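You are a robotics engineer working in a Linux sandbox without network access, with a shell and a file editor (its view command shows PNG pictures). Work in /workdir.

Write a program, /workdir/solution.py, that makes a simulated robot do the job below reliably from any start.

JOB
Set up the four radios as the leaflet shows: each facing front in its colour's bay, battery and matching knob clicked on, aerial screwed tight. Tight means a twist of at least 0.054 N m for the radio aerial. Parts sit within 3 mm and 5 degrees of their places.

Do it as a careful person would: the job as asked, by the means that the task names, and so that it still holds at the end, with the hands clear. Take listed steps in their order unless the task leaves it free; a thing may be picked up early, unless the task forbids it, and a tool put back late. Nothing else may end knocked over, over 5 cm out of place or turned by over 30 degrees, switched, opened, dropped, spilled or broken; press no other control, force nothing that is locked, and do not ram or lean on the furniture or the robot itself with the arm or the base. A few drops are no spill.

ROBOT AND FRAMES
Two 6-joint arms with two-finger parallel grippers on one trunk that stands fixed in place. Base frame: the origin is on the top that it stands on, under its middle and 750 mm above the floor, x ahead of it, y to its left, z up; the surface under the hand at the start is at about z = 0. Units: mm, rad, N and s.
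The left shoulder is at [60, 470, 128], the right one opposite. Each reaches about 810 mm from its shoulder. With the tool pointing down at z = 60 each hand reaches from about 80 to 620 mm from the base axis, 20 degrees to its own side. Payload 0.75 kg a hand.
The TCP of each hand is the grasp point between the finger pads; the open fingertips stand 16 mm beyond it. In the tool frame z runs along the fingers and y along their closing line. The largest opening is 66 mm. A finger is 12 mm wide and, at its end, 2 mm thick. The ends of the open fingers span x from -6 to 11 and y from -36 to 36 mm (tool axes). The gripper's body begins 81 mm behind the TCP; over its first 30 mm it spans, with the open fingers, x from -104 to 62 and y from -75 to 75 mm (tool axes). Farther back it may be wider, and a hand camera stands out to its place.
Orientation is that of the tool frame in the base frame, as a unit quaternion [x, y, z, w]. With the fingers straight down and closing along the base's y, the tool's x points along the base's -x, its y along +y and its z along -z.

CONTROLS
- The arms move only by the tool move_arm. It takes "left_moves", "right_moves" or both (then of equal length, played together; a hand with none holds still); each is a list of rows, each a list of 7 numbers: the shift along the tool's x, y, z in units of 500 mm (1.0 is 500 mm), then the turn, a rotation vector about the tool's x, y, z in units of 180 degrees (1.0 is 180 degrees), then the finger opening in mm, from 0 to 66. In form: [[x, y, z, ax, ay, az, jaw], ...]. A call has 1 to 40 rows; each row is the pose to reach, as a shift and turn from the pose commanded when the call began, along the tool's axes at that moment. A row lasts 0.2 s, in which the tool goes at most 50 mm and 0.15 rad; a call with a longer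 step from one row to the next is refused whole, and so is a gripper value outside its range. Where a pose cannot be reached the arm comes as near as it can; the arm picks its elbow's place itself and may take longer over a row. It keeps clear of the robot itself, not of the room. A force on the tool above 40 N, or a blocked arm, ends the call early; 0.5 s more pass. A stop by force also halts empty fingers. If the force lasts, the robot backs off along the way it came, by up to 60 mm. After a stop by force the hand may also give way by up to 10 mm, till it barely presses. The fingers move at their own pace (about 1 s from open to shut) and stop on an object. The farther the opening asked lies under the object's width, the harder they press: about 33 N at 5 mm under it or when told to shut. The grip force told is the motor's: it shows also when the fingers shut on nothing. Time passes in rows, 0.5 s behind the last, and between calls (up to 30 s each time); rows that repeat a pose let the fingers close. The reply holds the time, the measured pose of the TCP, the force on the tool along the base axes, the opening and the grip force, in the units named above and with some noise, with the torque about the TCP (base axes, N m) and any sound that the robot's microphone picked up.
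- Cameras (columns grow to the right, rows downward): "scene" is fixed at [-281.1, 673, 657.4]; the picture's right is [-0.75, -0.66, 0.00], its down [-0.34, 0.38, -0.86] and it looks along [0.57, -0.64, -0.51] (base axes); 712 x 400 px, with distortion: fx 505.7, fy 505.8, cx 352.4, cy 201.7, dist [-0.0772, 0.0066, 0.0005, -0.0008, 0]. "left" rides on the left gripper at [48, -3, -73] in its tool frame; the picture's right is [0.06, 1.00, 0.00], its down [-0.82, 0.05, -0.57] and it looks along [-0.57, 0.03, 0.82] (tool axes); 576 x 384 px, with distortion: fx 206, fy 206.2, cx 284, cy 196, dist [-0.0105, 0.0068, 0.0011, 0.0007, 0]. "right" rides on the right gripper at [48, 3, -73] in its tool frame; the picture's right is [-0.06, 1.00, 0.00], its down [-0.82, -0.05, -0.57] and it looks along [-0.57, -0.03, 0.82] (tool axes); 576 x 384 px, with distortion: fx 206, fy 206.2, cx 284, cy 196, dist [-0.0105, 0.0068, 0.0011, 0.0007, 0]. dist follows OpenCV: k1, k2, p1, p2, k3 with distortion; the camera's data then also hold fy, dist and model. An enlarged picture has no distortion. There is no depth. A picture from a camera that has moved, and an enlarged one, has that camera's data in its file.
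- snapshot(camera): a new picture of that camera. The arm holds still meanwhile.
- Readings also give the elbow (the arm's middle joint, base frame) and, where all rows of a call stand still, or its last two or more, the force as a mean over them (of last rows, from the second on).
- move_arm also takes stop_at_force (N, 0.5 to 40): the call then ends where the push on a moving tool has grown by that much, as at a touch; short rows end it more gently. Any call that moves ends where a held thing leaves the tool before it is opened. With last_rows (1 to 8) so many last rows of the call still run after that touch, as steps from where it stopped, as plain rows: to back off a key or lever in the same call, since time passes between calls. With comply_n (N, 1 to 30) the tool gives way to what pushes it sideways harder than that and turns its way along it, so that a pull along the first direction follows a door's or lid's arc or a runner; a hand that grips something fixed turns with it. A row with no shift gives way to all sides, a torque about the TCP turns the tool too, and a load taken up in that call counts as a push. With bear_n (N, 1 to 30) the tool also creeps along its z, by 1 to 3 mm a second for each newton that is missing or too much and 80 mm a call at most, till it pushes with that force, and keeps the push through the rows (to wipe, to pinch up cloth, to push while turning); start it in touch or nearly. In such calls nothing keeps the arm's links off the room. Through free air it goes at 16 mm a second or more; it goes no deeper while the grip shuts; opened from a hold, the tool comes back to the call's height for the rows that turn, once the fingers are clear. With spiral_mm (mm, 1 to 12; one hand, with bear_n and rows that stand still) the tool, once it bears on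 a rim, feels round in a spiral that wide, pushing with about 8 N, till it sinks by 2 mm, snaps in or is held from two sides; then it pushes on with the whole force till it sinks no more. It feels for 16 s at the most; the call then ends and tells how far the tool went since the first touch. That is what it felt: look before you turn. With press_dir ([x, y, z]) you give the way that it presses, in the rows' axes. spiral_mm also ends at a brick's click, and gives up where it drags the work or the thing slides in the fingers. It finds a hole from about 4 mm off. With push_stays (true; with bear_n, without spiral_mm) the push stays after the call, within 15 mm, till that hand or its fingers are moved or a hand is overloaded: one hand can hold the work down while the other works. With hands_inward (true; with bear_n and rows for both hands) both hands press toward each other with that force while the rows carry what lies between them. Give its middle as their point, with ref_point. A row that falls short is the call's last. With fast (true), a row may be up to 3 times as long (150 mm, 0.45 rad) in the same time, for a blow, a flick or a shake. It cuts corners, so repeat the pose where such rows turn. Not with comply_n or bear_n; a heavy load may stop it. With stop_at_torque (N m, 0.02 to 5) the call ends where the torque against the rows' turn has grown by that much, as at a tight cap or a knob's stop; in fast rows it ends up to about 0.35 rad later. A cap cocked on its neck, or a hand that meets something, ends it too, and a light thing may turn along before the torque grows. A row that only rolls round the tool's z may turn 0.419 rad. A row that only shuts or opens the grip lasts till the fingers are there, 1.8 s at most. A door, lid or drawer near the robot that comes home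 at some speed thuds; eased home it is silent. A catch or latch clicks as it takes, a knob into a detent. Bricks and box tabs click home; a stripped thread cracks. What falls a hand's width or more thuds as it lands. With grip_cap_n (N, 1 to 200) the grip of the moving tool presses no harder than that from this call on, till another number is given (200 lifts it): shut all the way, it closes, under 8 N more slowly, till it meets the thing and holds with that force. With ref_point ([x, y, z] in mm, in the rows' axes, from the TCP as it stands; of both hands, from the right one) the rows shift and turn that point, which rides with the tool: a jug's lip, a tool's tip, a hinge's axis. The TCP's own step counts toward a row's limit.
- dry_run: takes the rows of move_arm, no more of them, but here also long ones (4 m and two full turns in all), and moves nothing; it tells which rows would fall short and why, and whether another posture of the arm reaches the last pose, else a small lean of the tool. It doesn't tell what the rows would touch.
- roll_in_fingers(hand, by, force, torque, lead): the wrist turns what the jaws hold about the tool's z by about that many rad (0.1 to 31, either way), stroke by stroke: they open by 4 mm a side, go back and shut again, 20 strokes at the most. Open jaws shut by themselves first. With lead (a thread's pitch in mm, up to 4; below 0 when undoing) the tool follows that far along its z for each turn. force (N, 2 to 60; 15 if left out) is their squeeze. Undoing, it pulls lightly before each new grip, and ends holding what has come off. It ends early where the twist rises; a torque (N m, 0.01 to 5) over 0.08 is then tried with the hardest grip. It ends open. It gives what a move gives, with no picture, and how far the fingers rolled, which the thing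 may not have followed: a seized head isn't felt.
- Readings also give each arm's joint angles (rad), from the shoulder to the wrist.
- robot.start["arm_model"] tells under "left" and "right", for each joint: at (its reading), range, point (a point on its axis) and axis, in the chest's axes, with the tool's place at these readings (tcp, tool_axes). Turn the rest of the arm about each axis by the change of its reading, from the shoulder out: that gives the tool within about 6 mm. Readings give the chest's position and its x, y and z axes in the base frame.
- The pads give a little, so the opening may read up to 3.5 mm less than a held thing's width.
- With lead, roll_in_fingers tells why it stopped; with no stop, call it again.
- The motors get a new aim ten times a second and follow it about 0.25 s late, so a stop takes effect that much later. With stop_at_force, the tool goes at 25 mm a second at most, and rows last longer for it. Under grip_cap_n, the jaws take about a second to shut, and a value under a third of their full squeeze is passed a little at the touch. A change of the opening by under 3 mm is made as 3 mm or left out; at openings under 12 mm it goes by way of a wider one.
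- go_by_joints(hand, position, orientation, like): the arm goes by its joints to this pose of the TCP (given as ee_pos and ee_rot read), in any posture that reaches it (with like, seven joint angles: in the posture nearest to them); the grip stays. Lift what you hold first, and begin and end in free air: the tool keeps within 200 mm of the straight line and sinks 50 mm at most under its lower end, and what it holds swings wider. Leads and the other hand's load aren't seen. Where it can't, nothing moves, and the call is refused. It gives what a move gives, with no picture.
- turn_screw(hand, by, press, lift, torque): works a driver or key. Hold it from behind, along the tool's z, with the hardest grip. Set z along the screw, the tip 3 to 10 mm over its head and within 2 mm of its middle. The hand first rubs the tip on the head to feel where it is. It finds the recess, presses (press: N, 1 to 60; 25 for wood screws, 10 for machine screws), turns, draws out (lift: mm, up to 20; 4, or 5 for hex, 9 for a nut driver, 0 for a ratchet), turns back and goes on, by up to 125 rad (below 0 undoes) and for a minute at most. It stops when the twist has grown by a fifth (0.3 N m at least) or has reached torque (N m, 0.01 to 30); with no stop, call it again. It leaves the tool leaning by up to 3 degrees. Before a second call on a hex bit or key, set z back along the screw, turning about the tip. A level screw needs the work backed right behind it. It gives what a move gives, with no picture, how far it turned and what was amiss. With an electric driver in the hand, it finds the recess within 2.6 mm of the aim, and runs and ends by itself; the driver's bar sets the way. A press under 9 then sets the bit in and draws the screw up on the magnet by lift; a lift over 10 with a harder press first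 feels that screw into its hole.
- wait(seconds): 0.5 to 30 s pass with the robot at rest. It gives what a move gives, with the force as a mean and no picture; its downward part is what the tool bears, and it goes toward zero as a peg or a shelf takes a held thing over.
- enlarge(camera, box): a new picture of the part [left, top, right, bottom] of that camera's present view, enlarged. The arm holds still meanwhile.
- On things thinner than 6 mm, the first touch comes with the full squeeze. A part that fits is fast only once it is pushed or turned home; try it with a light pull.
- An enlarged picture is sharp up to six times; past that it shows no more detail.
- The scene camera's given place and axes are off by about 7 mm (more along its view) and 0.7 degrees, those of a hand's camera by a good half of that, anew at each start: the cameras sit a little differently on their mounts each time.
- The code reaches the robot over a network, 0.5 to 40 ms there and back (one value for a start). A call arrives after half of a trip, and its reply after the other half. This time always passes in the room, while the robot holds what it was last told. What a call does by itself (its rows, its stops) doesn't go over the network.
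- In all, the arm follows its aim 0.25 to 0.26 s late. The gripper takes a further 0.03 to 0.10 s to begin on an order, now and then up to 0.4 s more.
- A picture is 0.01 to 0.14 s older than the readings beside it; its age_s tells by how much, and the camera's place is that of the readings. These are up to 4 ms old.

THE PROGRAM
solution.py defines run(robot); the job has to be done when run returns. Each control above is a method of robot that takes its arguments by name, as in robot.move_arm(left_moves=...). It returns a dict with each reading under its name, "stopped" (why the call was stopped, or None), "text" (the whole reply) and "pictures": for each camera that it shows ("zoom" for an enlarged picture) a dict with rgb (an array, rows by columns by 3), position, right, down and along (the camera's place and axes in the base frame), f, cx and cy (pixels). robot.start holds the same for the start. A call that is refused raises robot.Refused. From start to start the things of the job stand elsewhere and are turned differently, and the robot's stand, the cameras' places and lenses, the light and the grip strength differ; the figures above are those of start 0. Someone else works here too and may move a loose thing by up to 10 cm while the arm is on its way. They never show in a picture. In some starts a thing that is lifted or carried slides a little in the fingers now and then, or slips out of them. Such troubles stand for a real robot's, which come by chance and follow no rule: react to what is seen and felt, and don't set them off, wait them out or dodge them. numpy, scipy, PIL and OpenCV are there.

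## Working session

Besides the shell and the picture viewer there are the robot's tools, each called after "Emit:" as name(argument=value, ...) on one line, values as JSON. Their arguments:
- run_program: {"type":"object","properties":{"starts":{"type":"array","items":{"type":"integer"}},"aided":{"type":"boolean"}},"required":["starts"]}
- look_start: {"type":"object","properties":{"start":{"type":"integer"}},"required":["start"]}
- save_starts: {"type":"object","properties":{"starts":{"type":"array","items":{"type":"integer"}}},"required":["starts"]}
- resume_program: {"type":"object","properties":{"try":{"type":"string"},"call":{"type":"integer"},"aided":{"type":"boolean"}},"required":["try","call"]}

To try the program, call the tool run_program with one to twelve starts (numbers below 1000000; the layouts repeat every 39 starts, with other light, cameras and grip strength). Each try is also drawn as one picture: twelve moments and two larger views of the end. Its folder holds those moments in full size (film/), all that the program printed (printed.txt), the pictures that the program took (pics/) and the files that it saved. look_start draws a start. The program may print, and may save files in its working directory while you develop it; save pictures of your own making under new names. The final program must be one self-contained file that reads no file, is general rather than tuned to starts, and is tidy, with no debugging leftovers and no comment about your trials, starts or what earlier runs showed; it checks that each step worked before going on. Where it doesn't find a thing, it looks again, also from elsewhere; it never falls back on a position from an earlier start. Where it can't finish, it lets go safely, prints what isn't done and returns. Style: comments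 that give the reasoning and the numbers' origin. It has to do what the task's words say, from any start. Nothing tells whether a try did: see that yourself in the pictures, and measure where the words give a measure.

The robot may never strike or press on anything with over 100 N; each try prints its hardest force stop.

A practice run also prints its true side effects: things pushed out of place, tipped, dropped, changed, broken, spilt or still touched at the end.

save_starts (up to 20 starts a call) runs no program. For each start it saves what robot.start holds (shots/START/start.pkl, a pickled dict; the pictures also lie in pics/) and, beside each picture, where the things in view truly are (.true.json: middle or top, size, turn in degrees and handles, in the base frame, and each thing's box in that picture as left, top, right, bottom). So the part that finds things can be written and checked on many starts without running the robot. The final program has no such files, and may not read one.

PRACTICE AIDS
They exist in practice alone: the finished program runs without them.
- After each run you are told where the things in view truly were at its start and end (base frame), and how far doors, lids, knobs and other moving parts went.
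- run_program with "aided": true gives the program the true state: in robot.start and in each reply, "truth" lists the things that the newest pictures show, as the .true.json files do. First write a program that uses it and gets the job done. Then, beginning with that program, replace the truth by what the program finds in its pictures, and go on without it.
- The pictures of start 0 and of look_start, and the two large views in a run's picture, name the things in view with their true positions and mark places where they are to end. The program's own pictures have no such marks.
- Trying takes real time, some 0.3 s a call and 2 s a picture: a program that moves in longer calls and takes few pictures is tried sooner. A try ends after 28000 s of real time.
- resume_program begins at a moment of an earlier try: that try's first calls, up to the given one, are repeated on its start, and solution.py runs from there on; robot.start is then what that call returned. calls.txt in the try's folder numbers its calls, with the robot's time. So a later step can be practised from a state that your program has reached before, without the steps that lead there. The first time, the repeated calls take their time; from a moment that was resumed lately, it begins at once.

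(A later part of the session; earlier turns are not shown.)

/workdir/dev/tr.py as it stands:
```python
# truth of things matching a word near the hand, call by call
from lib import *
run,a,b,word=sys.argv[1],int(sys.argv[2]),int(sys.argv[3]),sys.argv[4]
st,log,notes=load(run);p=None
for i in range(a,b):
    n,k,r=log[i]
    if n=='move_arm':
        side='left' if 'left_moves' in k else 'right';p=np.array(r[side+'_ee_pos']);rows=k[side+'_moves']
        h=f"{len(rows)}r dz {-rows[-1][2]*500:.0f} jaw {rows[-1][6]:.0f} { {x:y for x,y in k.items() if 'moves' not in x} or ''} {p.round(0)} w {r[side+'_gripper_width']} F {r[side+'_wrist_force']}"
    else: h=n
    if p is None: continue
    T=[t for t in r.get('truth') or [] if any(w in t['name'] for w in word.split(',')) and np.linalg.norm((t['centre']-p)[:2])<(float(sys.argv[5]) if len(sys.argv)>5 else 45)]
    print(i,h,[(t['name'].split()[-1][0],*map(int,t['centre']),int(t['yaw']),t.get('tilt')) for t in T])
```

Emit:
run_program(starts=[57,58,78,80,83,84,88,89,91,95], aided=true)

```text
start 57: the program ran to its end; ended at 1350 s after 1054 calls; force stops 0; side effects: none; picture: runs/041_start57/film.png
truly, at the start (base frame, mm): radio charger middle [295.0, 8.0, 17.0], turned 76.0 degrees; red crew radio middle [365.0, -386.0, 63.0], turned -39.0 degrees; yellow crew radio middle [367.0, 372.0, 63.0], turned -90.0 degrees; green crew radio middle [368.0, -267.0, 63.0], turned -98.0 degrees; blue crew radio middle [367.0, 252.0, 63.0], turned -90.0 degrees; radio battery middle [297.0, -372.0, 55.0], turned -90.0 degrees; radio aerial middle [223.0, -344.0, 40.0], turned -90.0 degrees; radio battery middle [297.0, 372.0, 55.0], turned -90.0 degrees; yellow channel knob middle [223.0,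 224.0, 18.0], turned -90.0 degrees; radio battery middle [297.0, -252.0, 55.0], turned -90.0 degrees; green channel knob middle [220.0, -378.0, 18.0], turned -111.0 degrees; radio aerial middle [223.0, -224.0, 40.0], turned -90.0 degrees; radio battery middle [297.0, 252.0, 55.0], turned -90.0 degrees; blue channel knob middle [223.0, -280.0, 18.0], turned -90.0 degrees; radio aerial middle [223.0, 280.0, 40.0], turned -90.0 degrees; crew radio leaflet middle [535.0, 0.0, 133.0], turned -90.0 degrees
truly, at the end (base frame, mm): radio charger middle [295.0, 8.0, 17.0], turned 76.0 degrees; red crew radio middle [253.0, -102.0, 66.0], turned 77.0 degrees; yellow crew radio middle [272.0, -26.0, 66.0], turned 77.0 degrees; green crew radio middle [291.0, 50.0, 66.0], turned 77.0 degrees; blue crew radio middle [309.0, 125.0, 66.0], turned 77.0 degrees; radio battery middle [261.0, -24.0, 64.0], turned 77.0 degrees; red channel knob middle [265.0, -91.0, 119.0], turned -29.0 degrees; radio aerial middle [278.0, -40.0, 141.0], turned 48.0 degrees; radio battery middle [298.0, 128.0, 64.0], turned 77.0 degrees; yellow channel knob middle [284.0, -15.0, 119.0], turned 138.0 degrees; radio aerial middle [297.0, 35.0, 141.0], turned 110.0 degrees; radio battery middle [242.0, -100.0, 64.0], turned 77.0 degrees; green channel knob middle [302.0, 61.0, 119.0], turned 129.0 degrees; radio aerial middle [259.0, -116.0, 141.0], turned 23.0 degrees; radio battery middle [279.0, 52.0, 64.0], turned 77.0 degrees; blue channel knob middle [321.0, 136.0, 119.0], turned -179.0 degrees
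All four radios are set up.

start 58: the program ran to its end; ended at 1149 s after 930 calls; force stops 0; side effects: none; picture: runs/041_start58/film.png
truly, at the start (base frame, mm): radio charger middle [248.0, -51.0, 17.0], turned -80.0 degrees; red crew radio middle [372.0, -414.0, 63.0], turned -89.0 degrees; yellow crew radio middle [352.0, 310.0, 63.0], turned 148.0 degrees; green crew radio middle [363.0, -289.0, 63.0], turned 26.0 degrees; blue crew radio middle [367.0, 202.0, 63.0], turned -90.0 degrees; radio battery middle [302.0, -415.0, 55.0], turned -89.0 degrees; red channel knob middle [223.0, 294.0, 18.0], turned -90.0 degrees; radio aerial middle [228.0, -388.0, 40.0], turned -89.0 degrees; radio battery middle [297.0, 322.0, 55.0], turned -90.0 degrees; yellow channel knob middle [223.0, 174.0, 18.0], turned -90.0 degrees; radio aerial middle [223.0, 350.0, 40.0], turned -90.0 degrees; radio battery middle [301.0, -295.0, 55.0], turned -89.0 degrees; green channel knob middle [229.0, -444.0, 18.0], turned -89.0 degrees; radio aerial middle [226.0, -268.0, 40.0], turned -89.0 degrees; radio battery middle [297.0, 202.0, 55.0], turned -90.0 degrees; blue channel knob middle [227.0, -324.0, 18.0], turned -89.0 degrees
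truly, at the end (base frame, mm): radio charger middle [248.0, -51.0, 17.0], turned -80.0 degrees; red crew radio middle [241.0, 67.0, 66.0], turned -79.0 degrees; yellow crew radio middle [255.0, -10.0, 66.0], turned -79.0 degrees; green crew radio middle [269.0, -86.0, 66.0], turned -79.0 degrees; blue crew radio middle [283.0, -163.0, 66.0], turned -79.0 degrees; radio battery middle [294.0, -161.0, 64.0], turned -79.0 degrees; red channel knob middle [235.0, 52.0, 119.0], turned -35.0 degrees; radio aerial middle [272.0, -153.0, 141.0], turned -118.0 degrees; radio battery middle [252.0, 69.0, 64.0], turned -79.0 degrees; yellow channel knob middle [249.0, -25.0, 119.0], turned -19.0 degrees; radio aerial middle [230.0, 77.0, 141.0], turned -45.0 degrees; radio battery middle [280.0, -84.0, 64.0], turned -79.0 degrees; green channel knob middle [263.0, -101.0, 119.0], turned -75.0 degrees; radio aerial middle [258.0, -76.0, 141.0], turned -120.0 degrees; radio battery middle [266.0, -7.0, 64.0], turned -79.0 degrees; blue channel knob middle [277.0, -178.0, 119.0], turned -123.0 degrees
All four radios are set up.

start 78: the program ran to its end; ended at 1184 s after 1085 calls; force stops 4, the hardest at 51 N; side effects: none; picture: runs/041_start78/film.png
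truly, at the start (base frame, mm): radio charger middle [258.0, -42.0, 17.0], turned -96.0 degrees; red crew radio middle [368.0, -425.0, 63.0], turned -90.0 degrees; yellow crew radio middle [364.0, 319.0, 63.0], turned -90.0 degrees; green crew radio middle [383.0, -301.0, 63.0], turned -149.0 degrees; blue crew radio middle [376.0, 210.0, 63.0], turned -2.0 degrees; radio battery middle [298.0, -425.0, 55.0], turned -90.0 degrees; red channel knob middle [220.0, 292.0, 18.0], turned -90.0 degrees; radio aerial middle [224.0, -396.0, 40.0], turned -90.0 degrees; radio battery middle [294.0, 319.0, 55.0], turned -90.0 degrees; yellow channel knob middle [220.0, 172.0, 18.0], turned -90.0 degrees; radio aerial middle [220.0, 348.0, 40.0], turned -90.0 degrees; radio battery middle [298.0, -305.0, 55.0], turned -90.0 degrees; green channel knob middle [222.0, -428.0, 18.0], turned -59.0 degrees; radio aerial middle [224.0, -276.0, 40.0], turned -90.0 degrees; radio battery middle [294.0, 199.0, 55.0], turned -90.0 degrees; blue channel knob middle [224.0, -332.0, 18.0], turned -90.0 degrees
truly, at the end (base frame, mm): radio charger middle [257.0, -43.0, 17.0], turned -96.0 degrees; red crew radio middle [284.0, 72.0, 66.0], turned -97.0 degrees; yellow crew radio middle [276.0, -5.0, 66.0], turned -95.0 degrees; green crew radio middle [267.0, -83.0, 66.0], turned -95.0 degrees; blue crew radio middle [259.0, -161.0, 66.0], turned -95.0 degrees; radio battery middle [270.0, -162.0, 64.0], turned -95.0 degrees; red channel knob middle [274.0, 60.0, 119.0], turned -33.0 degrees; radio aerial middle [251.0, -147.0, 141.0], turned -93.0 degrees; radio battery middle [295.0, 71.0, 64.0], turned -97.0 degrees; yellow channel knob middle [265.0, -18.0, 119.0], turned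 -31.0 degrees; radio aerial middle [277.0, 86.0, 141.0], turned -62.0 degrees; radio battery middle [278.0, -84.0, 64.0], turned -96.0 degrees; green channel knob middle [257.0, -96.0, 119.0], turned -110.0 degrees; radio aerial middle [259.0, -70.0, 141.0], turned -134.0 degrees; radio battery middle [287.0, -7.0, 64.0], turned -95.0 degrees; blue channel knob middle [248.0, -173.0, 119.0], turned -140.0 degrees
All four radios are set up.

start 80: the program ran to its end; ended at 1096 s after 868 calls; force stops 0; side effects: none; picture: runs/041_start80/film.png
truly, at the start (base frame, mm): radio charger middle [246.0, -14.0, 17.0], turned -11.0 degrees; red crew radio middle [367.0, -422.0, 63.0], turned -90.0 degrees; yellow crew radio middle [343.0, 304.0, 63.0], turned 0.0 degrees; green crew radio middle [350.0, -299.0, 63.0], turned 12.0 degrees; blue crew radio middle [329.0, 194.0, 63.0], turned -94.0 degrees; radio battery middle [297.0, -422.0, 55.0], turned -90.0 degrees; red channel knob middle [192.0, 296.0, 18.0], turned -94.0 degrees; radio aerial middle [223.0, -394.0, 40.0], turned -90.0 degrees; radio battery middle [267.0, 319.0, 55.0], turned -94.0 degrees; yellow channel knob middle [184.0, 176.0, 18.0], turned -94.0 degrees; radio battery middle [297.0, -302.0, 55.0], turned -90.0 degrees; green channel knob middle [241.0, -458.0, 18.0], turned 115.0 degrees; radio aerial middle [223.0, -274.0, 40.0], turned -90.0 degrees; radio battery middle [259.0, 199.0, 55.0], turned -94.0 degrees; blue channel knob middle [227.0, -344.0, 18.0], turned 37.0 degrees; radio aerial middle [188.0, 232.0, 40.0], turned -94.0 degrees
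truly, at the end (base frame, mm): radio charger middle [246.0, -14.0, 17.0], turned -11.0 degrees; red crew radio middle [133.0, 22.0, 66.0], turned -10.0 degrees; yellow crew radio middle [210.0, 7.0, 66.0], turned -10.0 degrees; green crew radio middle [287.0, -7.0, 66.0], turned -10.0 degrees; blue crew radio middle [363.0, -22.0, 66.0], turned -10.0 degrees; radio battery middle [365.0, -11.0, 64.0], turned -10.0 degrees; red channel knob middle [145.0, 10.0, 119.0], turned 46.0 degrees; radio aerial middle [349.0, -29.0, 141.0], turned -34.0 degrees; radio battery middle [212.0, 18.0, 64.0], turned -10.0 degrees; yellow channel knob middle [221.0, -4.0, 119.0], turned 47.0 degrees; radio aerial middle [119.0, 15.0, 141.0], turned 36.0 degrees; radio battery middle [289.0, 4.0, 64.0], turned -10.0 degrees; green channel knob middle [298.0, -19.0, 119.0], turned -180.0 degrees; radio aerial middle [273.0, -14.0, 141.0], turned -65.0 degrees; radio battery middle [135.0, 33.0, 64.0], turned -10.0 degrees; blue channel knob middle [375.0, -33.0, 119.0], turned 58.0 degrees
All four radios are set up.

start 83: the program ran to its end; ended at 1104 s after 900 calls; force stops 0; side effects: none; picture: runs/041_start83/film.png
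truly, at the start (base frame, mm): radio charger middle [270.0, 2.0, 17.0], turned -114.0 degrees; red crew radio middle [351.0, -381.0, 63.0], turned 56.0 degrees; yellow crew radio middle [354.0, 369.0, 63.0], turned 129.0 degrees; green crew radio middle [352.0, -251.0, 63.0], turned -128.0 degrees; blue crew radio middle [380.0, 271.0, 63.0], turned -36.0 degrees; radio battery middle [297.0, -372.0, 55.0], turned -90.0 degrees; red channel knob middle [235.0, 370.0, 18.0], turned -173.0 degrees; radio aerial middle [223.0, -344.0, 40.0], turned -90.0 degrees; radio battery middle [297.0, 372.0, 55.0], turned -90.0 degrees; radio aerial middle [223.0, 400.0, 40.0], turned -90.0 degrees; radio battery middle [297.0, -252.0, 55.0], turned -90.0 degrees; green channel knob middle [223.0, -400.0, 18.0], turned -90.0 degrees; radio aerial middle [223.0, -224.0, 40.0], turned -90.0 degrees; radio battery middle [297.0, 252.0, 55.0], turned -90.0 degrees; blue channel knob middle [223.0, -280.0, 18.0], turned -90.0 degrees; crew radio leaflet middle [535.0, 0.0, 133.0], turned -90.0 degrees
truly, at the end (base frame, mm): radio charger middle [270.0, 2.0, 17.0], turned -114.0 degrees; red crew radio middle [330.0, 103.0, 66.0], turned -113.0 degrees; yellow crew radio middle [299.0, 32.0, 66.0], turned -113.0 degrees; green crew radio middle [267.0, -39.0, 66.0], turned -113.0 degrees; blue crew radio middle [235.0, -111.0, 66.0], turned -114.0 degrees; radio battery middle [246.0, -115.0, 64.0], turned -113.0 degrees; red channel knob middle [317.0, 94.0, 119.0], turned 58.0 degrees; radio aerial middle [232.0, -96.0, 141.0], turned -141.0 degrees; radio battery middle [341.0, 99.0, 64.0], turned -113.0 degrees; yellow channel knob middle [285.0, 23.0, 119.0], turned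 -54.0 degrees; radio aerial middle [327.0, 118.0, 141.0], turned -96.0 degrees; radio battery middle [277.0, -44.0, 64.0], turned -113.0 degrees; green channel knob middle [253.0, -48.0, 119.0], turned -113.0 degrees; radio aerial middle [263.0, -24.0, 141.0], turned -166.0 degrees; radio battery middle [309.0, 28.0, 64.0], turned -113.0 degrees; blue channel knob middle [222.0, -120.0, 119.0], turned -159.0 degrees
All four radios are set up.

start 84: the program ran to its end; ended at 1114 s after 902 calls; force stops 0; side effects: none; picture: runs/041_start84/film.png
truly, at the start (base frame, mm): radio charger middle [234.0, 45.0, 17.0], turned -32.0 degrees; red crew radio middle [355.0, -311.0, 63.0], turned 73.0 degrees; yellow crew radio middle [353.0, 408.0, 63.0], turned 2.0 degrees; green crew radio middle [372.0, -204.0, 63.0], turned -91.0 degrees; blue crew radio middle [358.0, 299.0, 63.0], turned -88.0 degrees; radio battery middle [299.0, -322.0, 55.0], turned -91.0 degrees; red channel knob middle [210.0, 385.0, 18.0], turned -88.0 degrees; radio aerial middle [226.0, -292.0, 40.0], turned -91.0 degrees; radio battery middle [283.0, 416.0, 55.0], turned -88.0 degrees; yellow channel knob middle [205.0, 275.0, 18.0], turned 19.0 degrees; radio aerial middle [208.0, 441.0, 40.0], turned -88.0 degrees; radio battery middle [302.0, -202.0, 55.0], turned -91.0 degrees; green channel knob middle [225.0, -348.0, 18.0], turned -91.0 degrees; radio aerial middle [229.0, -172.0, 40.0], turned -91.0 degrees; radio battery middle [287.0, 296.0, 55.0], turned -88.0 degrees; blue channel knob middle [235.0, -209.0, 18.0], turned -2.0 degrees
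truly, at the end (base frame, mm): radio charger middle [235.0, 45.0, 17.0], turned -32.0 degrees; red crew radio middle [142.0, 119.0, 66.0], turned -31.0 degrees; yellow crew radio middle [208.0, 78.0, 66.0], turned -32.0 degrees; green crew radio middle [275.0, 37.0, 66.0], turned -31.0 degrees; blue crew radio middle [341.0, -5.0, 66.0], turned -31.0 degrees; radio battery middle [347.0, 5.0, 64.0], turned -31.0 degrees; red channel knob middle [149.0, 104.0, 119.0], turned 37.0 degrees; radio aerial middle [326.0, -6.0, 141.0], turned -71.0 degrees; radio battery middle [148.0, 129.0, 64.0], turned -31.0 degrees; yellow channel knob middle [215.0, 63.0, 119.0], turned 132.0 degrees; radio aerial middle [127.0, 118.0, 141.0], turned -10.0 degrees; radio battery middle [281.0, 46.0, 64.0], turned -31.0 degrees; green channel knob middle [282.0, 22.0, 119.0], turned -61.0 degrees; radio aerial middle [260.0, 36.0, 141.0], turned -89.0 degrees; radio battery middle [214.0, 87.0, 64.0], turned -33.0 degrees; blue channel knob middle [348.0, -19.0, 119.0], turned -33.0 degrees
All four radios are set up.

start 88: the program ran to its end; ended at 1142 s after 887 calls; force stops 0; side effects: none; picture: runs/041_start88/film.png
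truly, at the start (base frame, mm): radio charger middle [240.0, 63.0, 17.0], turned 155.0 degrees; red crew radio middle [373.0, -309.0, 63.0], turned -88.0 degrees; yellow crew radio middle [351.0, 415.0, 63.0], turned -90.0 degrees; green crew radio middle [368.0, -189.0, 63.0], turned -88.0 degrees; blue crew radio middle [336.0, 304.0, 63.0], turned -69.0 degrees; radio battery middle [303.0, -312.0, 55.0], turned -88.0 degrees; red channel knob middle [207.0, 386.0, 18.0], turned -90.0 degrees; radio aerial middle [228.0, -287.0, 40.0], turned -88.0 degrees; radio battery middle [280.0, 414.0, 55.0], turned -90.0 degrees; yellow channel knob middle [208.0, 266.0, 18.0], turned -90.0 degrees; radio aerial middle [206.0, 442.0, 40.0], turned -90.0 degrees; radio battery middle [298.0, -192.0, 55.0], turned -88.0 degrees; green channel knob middle [230.0, -343.0, 18.0], turned -88.0 degrees; radio aerial middle [223.0, -167.0, 40.0], turned -88.0 degrees; radio battery middle [281.0, 294.0, 55.0], turned -90.0 degrees; blue channel knob middle [242.0, -204.0, 18.0], turned 177.0 degrees
truly, at the end (base frame, mm): radio charger middle [240.0, 63.0, 17.0], turned 155.0 degrees; red crew radio middle [341.0, 1.0, 66.0], turned 156.0 degrees; yellow crew radio middle [270.0, 34.0, 66.0], turned 156.0 degrees; green crew radio middle [199.0, 67.0, 66.0], turned 156.0 degrees; blue crew radio middle [128.0, 99.0, 66.0], turned 156.0 degrees; radio battery middle [265.0, 24.0, 64.0], turned 156.0 degrees; red channel knob middle [332.0, 15.0, 119.0], turned -160.0 degrees; radio aerial middle [285.0, 37.0, 141.0], turned 96.0 degrees; radio battery middle [194.0, 56.0, 64.0], turned 156.0 degrees; yellow channel knob middle [261.0, 48.0, 119.0], turned -144.0 degrees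; radio aerial middle [214.0, 70.0, 141.0], turned 177.0 degrees; radio battery middle [336.0, -9.0, 64.0], turned 156.0 degrees; green channel knob middle [190.0, 80.0, 119.0], turned 76.0 degrees; radio aerial middle [356.0, 4.0, 141.0], turned 119.0 degrees; radio battery middle [124.0, 89.0, 64.0], turned 156.0 degrees; blue channel knob middle [120.0, 113.0, 119.0], turned 137.0 degrees
All four radios are set up.

start 89: the program ran to its end; ended at 1311 s after 1052 calls; force stops 0; side effects: none; picture: runs/041_start89/film.png
truly, at the start (base frame, mm): radio charger middle [242.0, -51.0, 17.0], turned 90.0 degrees; red crew radio middle [352.0, -417.0, 63.0], turned -91.0 degrees; yellow crew radio middle [367.0, 322.0, 63.0], turned -90.0 degrees; green crew radio middle [359.0, -320.0, 63.0], turned 172.0 degrees; blue crew radio middle [367.0, 202.0, 63.0], turned -90.0 degrees; radio battery middle [281.0, -415.0, 55.0], turned -91.0 degrees; red channel knob middle [223.0, 294.0, 18.0], turned -90.0 degrees; radio aerial middle [208.0, -385.0, 40.0], turned -91.0 degrees; radio battery middle [297.0, 322.0, 55.0], turned -90.0 degrees; yellow channel knob middle [223.0, 174.0, 18.0], turned -90.0 degrees; radio aerial middle [223.0, 350.0, 40.0], turned -90.0 degrees; radio battery middle [284.0, -295.0, 55.0], turned -91.0 degrees; radio aerial middle [211.0, -265.0, 40.0], turned -91.0 degrees; radio battery middle [297.0, 202.0, 55.0], turned -90.0 degrees; radio aerial middle [223.0, 230.0, 40.0], turned -90.0 degrees; pen cap middle [619.0, -353.0, 102.0], turned 27.0 degrees
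truly, at the end (base frame, mm): radio charger middle [242.0, -51.0, 17.0], turned 90.0 degrees; red crew radio middle [227.0, -168.0, 66.0], turned 89.0 degrees; yellow crew radio middle [227.0, -90.0, 66.0], turned 91.0 degrees; green crew radio middle [228.0, -12.0, 66.0], turned 91.0 degrees; blue crew radio middle [229.0, 66.0, 66.0], turned 91.0 degrees; radio battery middle [216.0, -90.0, 64.0], turned 91.0 degrees; red channel knob middle [236.0, -155.0, 119.0], turned -49.0 degrees; radio aerial middle [237.0, -102.0, 141.0], turned 62.0 degrees; radio battery middle [217.0, -12.0, 64.0], turned 91.0 degrees; yellow channel knob middle [236.0, -76.0, 119.0], turned -44.0 degrees; radio aerial middle [237.0, -24.0, 141.0], turned 138.0 degrees; radio battery middle [216.0, -168.0, 64.0], turned 89.0 degrees; green channel knob middle [237.0, 2.0, 119.0], turned -30.0 degrees; radio aerial middle [236.0, -181.0, 141.0], turned 35.0 degrees; radio battery middle [217.0, 66.0, 64.0], turned 91.0 degrees; blue channel knob middle [237.0, 80.0, 119.0], turned -137.0 degrees
All four radios are set up.

start 91: the program ran to its end; ended at 1230 s after 1002 calls; force stops 0; side effects: none; picture: runs/041_start91/film.png
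truly, at the start (base frame, mm): radio charger middle [237.0, 70.0, 17.0], turned 27.0 degrees; red crew radio middle [332.0, -302.0, 63.0], turned 120.0 degrees; yellow crew radio middle [383.0, 412.0, 63.0], turned -153.0 degrees; green crew radio middle [337.0, -202.0, 63.0], turned -93.0 degrees; blue crew radio middle [383.0, 320.0, 63.0], turned -33.0 degrees; radio battery middle [261.0, -318.0, 55.0], turned -93.0 degrees; red channel knob middle [209.0, 377.0, 18.0], turned -55.0 degrees; radio aerial middle [189.0, -286.0, 40.0], turned -93.0 degrees; radio battery middle [297.0, 422.0, 55.0], turned -90.0 degrees; yellow channel knob middle [223.0, 274.0, 18.0], turned -90.0 degrees; radio aerial middle [223.0, 450.0, 40.0], turned -90.0 degrees; radio battery middle [267.0, -198.0, 55.0], turned -93.0 degrees; green channel knob middle [177.0, -321.0, 18.0], turned -153.0 degrees; radio aerial middle [195.0, -167.0, 40.0], turned -93.0 degrees; radio battery middle [297.0, 302.0, 55.0], turned -90.0 degrees; blue channel knob middle [192.0, -223.0, 18.0], turned -93.0 degrees
truly, at the end (base frame, mm): radio charger middle [237.0, 70.0, 17.0], turned 27.0 degrees; red crew radio middle [126.0, 30.0, 66.0], turned 27.0 degrees; yellow crew radio middle [195.0, 65.0, 66.0], turned 27.0 degrees; green crew radio middle [265.0, 100.0, 66.0], turned 27.0 degrees; blue crew radio middle [335.0, 135.0, 66.0], turned 28.0 degrees; radio battery middle [190.0, 75.0, 64.0], turned 27.0 degrees; red channel knob middle [142.0, 28.0, 119.0], turned 114.0 degrees; radio aerial middle [188.0, 51.0, 141.0], turned -33.0 degrees; radio battery middle [260.0, 110.0, 64.0], turned 27.0 degrees; yellow channel knob middle [212.0, 63.0, 119.0], turned 53.0 degrees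; radio aerial middle [258.0, 86.0, 141.0], turned 11.0 degrees; radio battery middle [121.0, 40.0, 64.0], turned 27.0 degrees; green channel knob middle [281.0, 98.0, 119.0], turned 5.0 degrees; radio aerial middle [119.0, 16.0, 141.0], turned -28.0 degrees; radio battery middle [330.0, 145.0, 64.0], turned 27.0 degrees; blue channel knob middle [351.0, 133.0, 119.0], turned 101.0 degrees
All four radios are set up.

start 95: the program ran to its end; ended at 1072 s after 860 calls; force stops 0; side effects: none; picture: runs/041_start95/film.png
truly, at the start (base frame, mm): radio charger middle [245.0, 60.0, 17.0], turned -143.0 degrees; red crew radio middle [322.0, -319.0, 63.0], turned -97.0 degrees; yellow crew radio middle [377.0, 423.0, 63.0], turned -88.0 degrees; green crew radio middle [336.0, -199.0, 63.0], turned -97.0 degrees; blue crew radio middle [381.0, 303.0, 63.0], turned -88.0 degrees; radio battery middle [253.0, -311.0, 55.0], turned -97.0 degrees; red channel knob middle [234.0, 391.0, 18.0], turned -88.0 degrees; radio aerial middle [183.0, -274.0, 40.0], turned -97.0 degrees; radio battery middle [307.0, 421.0, 55.0], turned -88.0 degrees; yellow channel knob middle [250.0, 252.0, 18.0], turned 44.0 degrees; radio aerial middle [232.0, 447.0, 40.0], turned -88.0 degrees; radio battery middle [267.0, -191.0, 55.0], turned -97.0 degrees; green channel knob middle [176.0, -330.0, 18.0], turned -97.0 degrees; radio aerial middle [197.0, -155.0, 40.0], turned -97.0 degrees; radio battery middle [311.0, 301.0, 55.0], turned -88.0 degrees; blue channel knob middle [190.0, -211.0, 18.0], turned -97.0 degrees
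truly, at the end (base frame, mm): radio charger middle [245.0, 60.0, 17.0], turned -143.0 degrees; red crew radio middle [348.0, 119.0, 66.0], turned -143.0 degrees; yellow crew radio middle [285.0, 72.0, 66.0], turned -143.0 degrees; green crew radio middle [223.0, 26.0, 66.0], turned -142.0 degrees; blue crew radio middle [160.0, -21.0, 66.0], turned -142.0 degrees; radio battery middle [167.0, -30.0, 64.0], turned -142.0 degrees; red channel knob middle [331.0, 118.0, 119.0], turned -95.0 degrees; radio aerial middle [165.0, -6.0, 141.0], turned 155.0 degrees; radio battery middle [354.0, 110.0, 64.0], turned -143.0 degrees; yellow channel knob middle [269.0, 71.0, 119.0], turned 36.0 degrees; radio aerial middle [352.0, 133.0, 141.0], turned -139.0 degrees; radio battery middle [230.0, 16.0, 64.0], turned -143.0 degrees; green channel knob middle [206.0, 24.0, 119.0], turned 162.0 degrees; radio aerial middle [227.0, 40.0, 141.0], turned 154.0 degrees; radio battery middle [292.0, 63.0, 64.0], turned -143.0 degrees; blue channel knob middle [144.0, -22.0, 119.0], turned 150.0 degrees
All four radios are set up.
```

```bash
cd /workdir; python dev/events.py 041 14 | cut -c1-230
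```

```text
== 041_start57 done 16 spirals 4 pushes 8 calls 1054
   140 !! move_arm ['heard: thud', 'stopped in row 9 (left hand): the held thing left the tool; the commanded pose is now the measured one']
   140 MISHAP the green radio is not where it was __init__ dropped
   140 MOVED green crew radio [150.  44.  54.] -> [220.  50.  30.] yaw -90.0 tilt 79
   166 FOUND AGAIN green radio [230.1 48.6 31. ] tilt 78 yaw -90 buried 0.0
   166 IDENT 2 views merit 0.77 [230.1 48.6 31. ] tilt 78
   167 TURN green radio left merit 12.8 open 62 pick z [-5. 0. -8.7] x up 0.50 goal [100. 255. 0.] tilt 0 z [-6.4 3.7 -6.7]
   190 MOVED green crew radio [220.  50.  30.] -> [220.  51.  48.] yaw -90.0 tilt 79
   192 MOVED green crew radio [147.  45. 194.] -> [219.  52. 175.] yaw -90.0 tilt 79
   193 MOVED green crew radio [219.  52. 175.] -> [221.  54. 212.] yaw -90.0 tilt 78
== 041_start58 done 16 spirals 7 pushes 8 calls 930
   468 MOVED green channel knob [ 229. -444.   18.] -> [ 275. -423.   18.] yaw -86.0 tilt 0
   469 MISHAP the green knob is not where it was __init__ pick
   500 FOUND AGAIN green knob [ 278.5 -427.7 17.5] tilt 0 yaw -180 buried 0.0
   500 IDENT 4 views merit 0.93 [ 278.5 -427.8 19.4] tilt 0
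== 041_start78 done 16 spirals 5 pushes 8 calls 1085
   500 !! move_arm ['stopped in row 7 (right hand): the force on the tool passed its limit at 51 N (the readings are from after the stop); the commanded pose is now the measured
   500 MISHAP the right arm was stopped on its way move travel
   537 !! move_arm ['stopped in row 7 (right hand): the force on the tool passed its limit at 48 N (the readings are from after the stop); the commanded pose is now the measured
   537 MISHAP the right arm was stopped on its way move travel
   574 !! move_arm ['stopped in row 7 (right hand): the force on the tool passed its limit at 50 N (the readings are from after the stop); the commanded pose is now the measured
   574 MISHAP the right arm was stopped on its way move travel
   610 !! move_arm ['stopped in row 7 (right hand): the force on the tool passed its limit at 47 N (the readings are from after the stop); the commanded pose is now the measured
   610 MISHAP the right arm was stopped on its way move travel
   714 MOVED red channel knob [220. 292.  18.] -> [261. 248.  18.] yaw -87.0 tilt 0
   715 MISHAP the red knob is not where it was __init__ pick
   737 FOUND AGAIN red knob [270.2 246.6 17.5] tilt 0 yaw 180 buried 0.0
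   737 IDENT 4 views merit 0.93 [270.2 246.7 18.9] tilt 0
== 041_start80 done 16 spirals 7 pushes 8 calls 868
   836 MOVED yellow channel knob [221.  -6. 119.] -> [222.   0. 120.] yaw 46.0 tilt 3
== 041_start83 done 16 spirals 3 pushes 8 calls 900
   658 MOVED green channel knob [253. -47. 120.] -> [252. -51. 119.] yaw -114.0 tilt 2
   659 MISHAP the aerial is not where it was __init__ centre_on
== 041_start84 done 16 spirals 7 pushes 8 calls 902
   519 MISHAP the red knob is not where it was __init__ pick
   526 MOVED red channel knob [210. 385.  18.] -> [278. 351.  18.] yaw -87.0 tilt 0
   548 FOUND AGAIN red knob [291.1 346.8 17.5] tilt 0 yaw -8 buried 0.0
   548 IDENT 4 views merit 0.93 [291.1 346.8 20.7] tilt 0
   662 MOVED green channel knob [282.  22. 119.] -> [284.  26. 120.] yaw -62.0 tilt 3
   685 MOVED green channel knob [282.  22. 121.] -> [278.  22. 121.] yaw -61.0 tilt 2
   731 MOVED blue crew radio [342.  -6.  66.] -> [342.  -2.  66.] yaw -32.0 tilt 3
   752 MOVED blue channel knob [348. -18. 119.] -> [344. -19. 121.] yaw -33.0 tilt 2
== 041_start88 done 16 spirals 9 pushes 8 calls 887
   733 MOVED yellow crew radio [270.  34.  81.] -> [269.  35.  74.] yaw 154.0 tilt 1
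   749 MOVED yellow channel knob [262.  49. 128.] -> [261.  47. 124.] yaw -144.0 tilt 0
== 041_start89 done 16 spirals 6 pushes 8 calls 1052
   77 picked False right red radio w 65.9 None
   167 SLID yellow crew radio 8 at [ 94. 103. 187.] tilt 2
   246 picked False left blue radio w 65.9 None
   500 MOVED radio aerial [ 208. -385.   40.] -> [ 207. -380.   41.] yaw -92.0 tilt 13
   893 MOVED yellow channel knob [237. -76. 119.] -> [235. -80. 121.] yaw -44.0 tilt 2
== 041_start91 done 16 spirals 5 pushes 8 calls 1002
   110 SLID green crew radio 5 at [343. -34.  72.] tilt 0
   260 SLID radio battery 8 at [130.  22. 179.] tilt 1
   401 picked False left battery w 65.0 None
   852 MOVED yellow channel knob [212.  61. 119.] -> [210.  62. 123.] yaw 53.0 tilt 1
   852 MOVED yellow crew radio [196.  65.  66.] -> [195.  64.  70.] yaw 27.0 tilt 1
== 041_start95 done 16 spirals 8 pushes 8 calls 860
```

```bash
cd /workdir; awk -F'[][]' '$2>=470 && $2<=660' runs/041_start78/log.txt | grep -v "not allowed" | cut -c1-220 | head -70; grep survey runs/041_start78/log.txt | cut -c1-900; cd dev; python tr.py 041_start78 490 505 knob,radio,battery,aerial 90 | cut -c1-330
```

```text
[500]   !! move_arm ['stopped in row 7 (right hand): the force on the tool passed its limit at 51 N (the readings are from after the stop); the commanded pose is now the measured one']
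[500]   MISHAP the right arm was stopped on its way move travel
[537]   !! move_arm ['stopped in row 7 (right hand): the force on the tool passed its limit at 48 N (the readings are from after the stop); the commanded pose is now the measured one']
[537]   MISHAP the right arm was stopped on its way move travel
[574]   !! move_arm ['stopped in row 7 (right hand): the force on the tool passed its limit at 50 N (the readings are from after the stop); the commanded pose is now the measured one']
[574]   MISHAP the right arm was stopped on its way move travel
[610]   !! move_arm ['stopped in row 7 (right hand): the force on the tool passed its limit at 47 N (the readings are from after the stop); the commanded pose is now the measured one']
[610]   MISHAP the right arm was stopped on its way move travel
[636]     sight 94 green knob  sup 0.86 n 78 d [ 2.2  1.8  0.7 -0.  -0.  -0. ]
[643]     glide [-0.9 -0.2 -0.6] [-0.3 -0.1 -0. ] [0.5 0.4 2. ]
[646]     sight 95 green knob held sup 0.68 n 78 d [ 0.3  0.2  0.   0.  -0.  -0. ]
[646]   picked True right green knob w 15.7 [ 2.2 -0.1 19.3]
[650]     sight 96 green knob held sup 0.64 n 78 d [ 0.1  0.   0.  -0.  -0.   0. ]
[651]     sight 97 green radio  sup 0.77 n 137 d [ 0.4  1.8 -0.3 -0.   0.2  0.4]
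[651]    rel [-1.8 -1.5 24.3 -0.6 -0.5]
[653]     glide [-0.8  0.2 -0.9] [-0.3  0.1  0.2] [2.  3.3 1. ]
[654]     sight 98 green knob held sup 0.59 n 78 d [-0.  0.  0. -0.  0.  0.]
[655]     sight 99 green radio  sup 0.82 n 140 d [-0.3 -0.   0.1 -0.   0.1  0.3]
[655]    rel [ 0.2  0.7 18.3  0.2  0.2]
[660]     glide [-0.2  0.   0.5] [ 0.1 -0.3 -0.3] [0.7 0.1 1.6]
[29] survey right [ 0.1 -0.5 -0.5 -1.  -1.6  0.8] [ 0.  -0.  -1.5] [-0.1  0.1  0. ] [-2.6  2.1  7.1] [('charger', array([265.2, -43.5]), -97), ('board', array([ 301., -367.]), -90), ('aerial', array([ 230.9, -278.2]), -1), ('battery', array([ 304.3, -306.8]), -91), ('aerial', array([ 230.1, -398.3]), -1), ('battery', array([ 303.2, -427.1]), -91), ('red radio', array([ 374.2, -427.7]), -90), ('green radio', array([ 390. , -303.2]), -150), ('green knob', array([ 227.9, -430.8]), 0), ('blue knob', array([ 230.5, -334.5]), 0)]
[56] survey left [ 0.6 -0.7 -0.  -2.5  0.1 -1. ] [11.   2.8 -0.2] [-0.4  0.3  0. ] [ 0.3  2.4 -2.6] [('charger', array([265.2, -43.5]), -97), ('board', array([ 301., -367.]), -90), ('aerial', array([ 230.9, -278.2]), -1), ('battery', array([ 304.3, -306.8]), -91), ('aerial', array([ 230.1, -398.3]), -1), ('battery', array([ 303.2, -427.1]), -91), ('red radio', array([ 374.2, -427.7]), -90), ('green radio', array([ 390. , -303.2]), -150), ('green knob', array([ 227.9, -430.8]), 0), ('blue knob', array([ 230.5, -334.5]), 0), ('board', array([298., 259.]), -90), ('aerial', array([229. , 347.4]), 0), ('battery', array([303.1, 319.1]), -89), ('aerial', array([228.3, 227.3]), 1), ('battery', array([302.3, 198.4]), -90), ('yellow radio', array([373.4, 318.4]), -90), ('blue radio', array([384.8, 208.5]), -2), ('red knob', array([228.6, 291.3]), 0), ('yellow knob', array([227.9, 171.1]), 0)]
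498 6r dz -141 jaw 66  [ 224. -428.  157.] w 65.1 F [2.9, 0.6, 0.8] [('a', 224, -396, 40, -90, 0), ('k', 222, -428, 18, -59, 0)]
499 7r dz -98 jaw 66  [ 230. -426.   87.] w 65.1 F [-0.7, -0.3, 4.8] [('a', 228, -394, 41, -90, 10), ('k', 222, -428, 18, -59, 0)]
500 1r dz 2 jaw 66  [ 229. -426.   87.] w 65.1 F [0.6, 0.9, 2.0] [('a', 228, -395, 41, -90, 9), ('k', 222, -428, 18, -59, 0)]
501 2r dz -0 jaw 66  [ 229. -426.   87.] w 65.1 F [1.4, -0.1, 0.5] [('a', 228, -395, 41, -90, 9), ('k', 222, -428, 18, -59, 0)]
502 7r dz 58 jaw 66  [ 230. -426.  143.] w 65.1 F [0.7, 0.2, -2.3] [('a', 224, -397, 40, -90, 0), ('k', 222, -428, 18, -59, 0)]
503 2r dz -0 jaw 66  [ 230. -426.  144.] w 65.1 F [1.3, -0.2, -2.8] [('a', 224, -397, 40, -90, 0), ('k', 222, -428, 18, -59, 0)]
504 dry_run [('a', 224, -397, 40, -90, 0), ('k', 222, -428, 18, -59, 0)]
```

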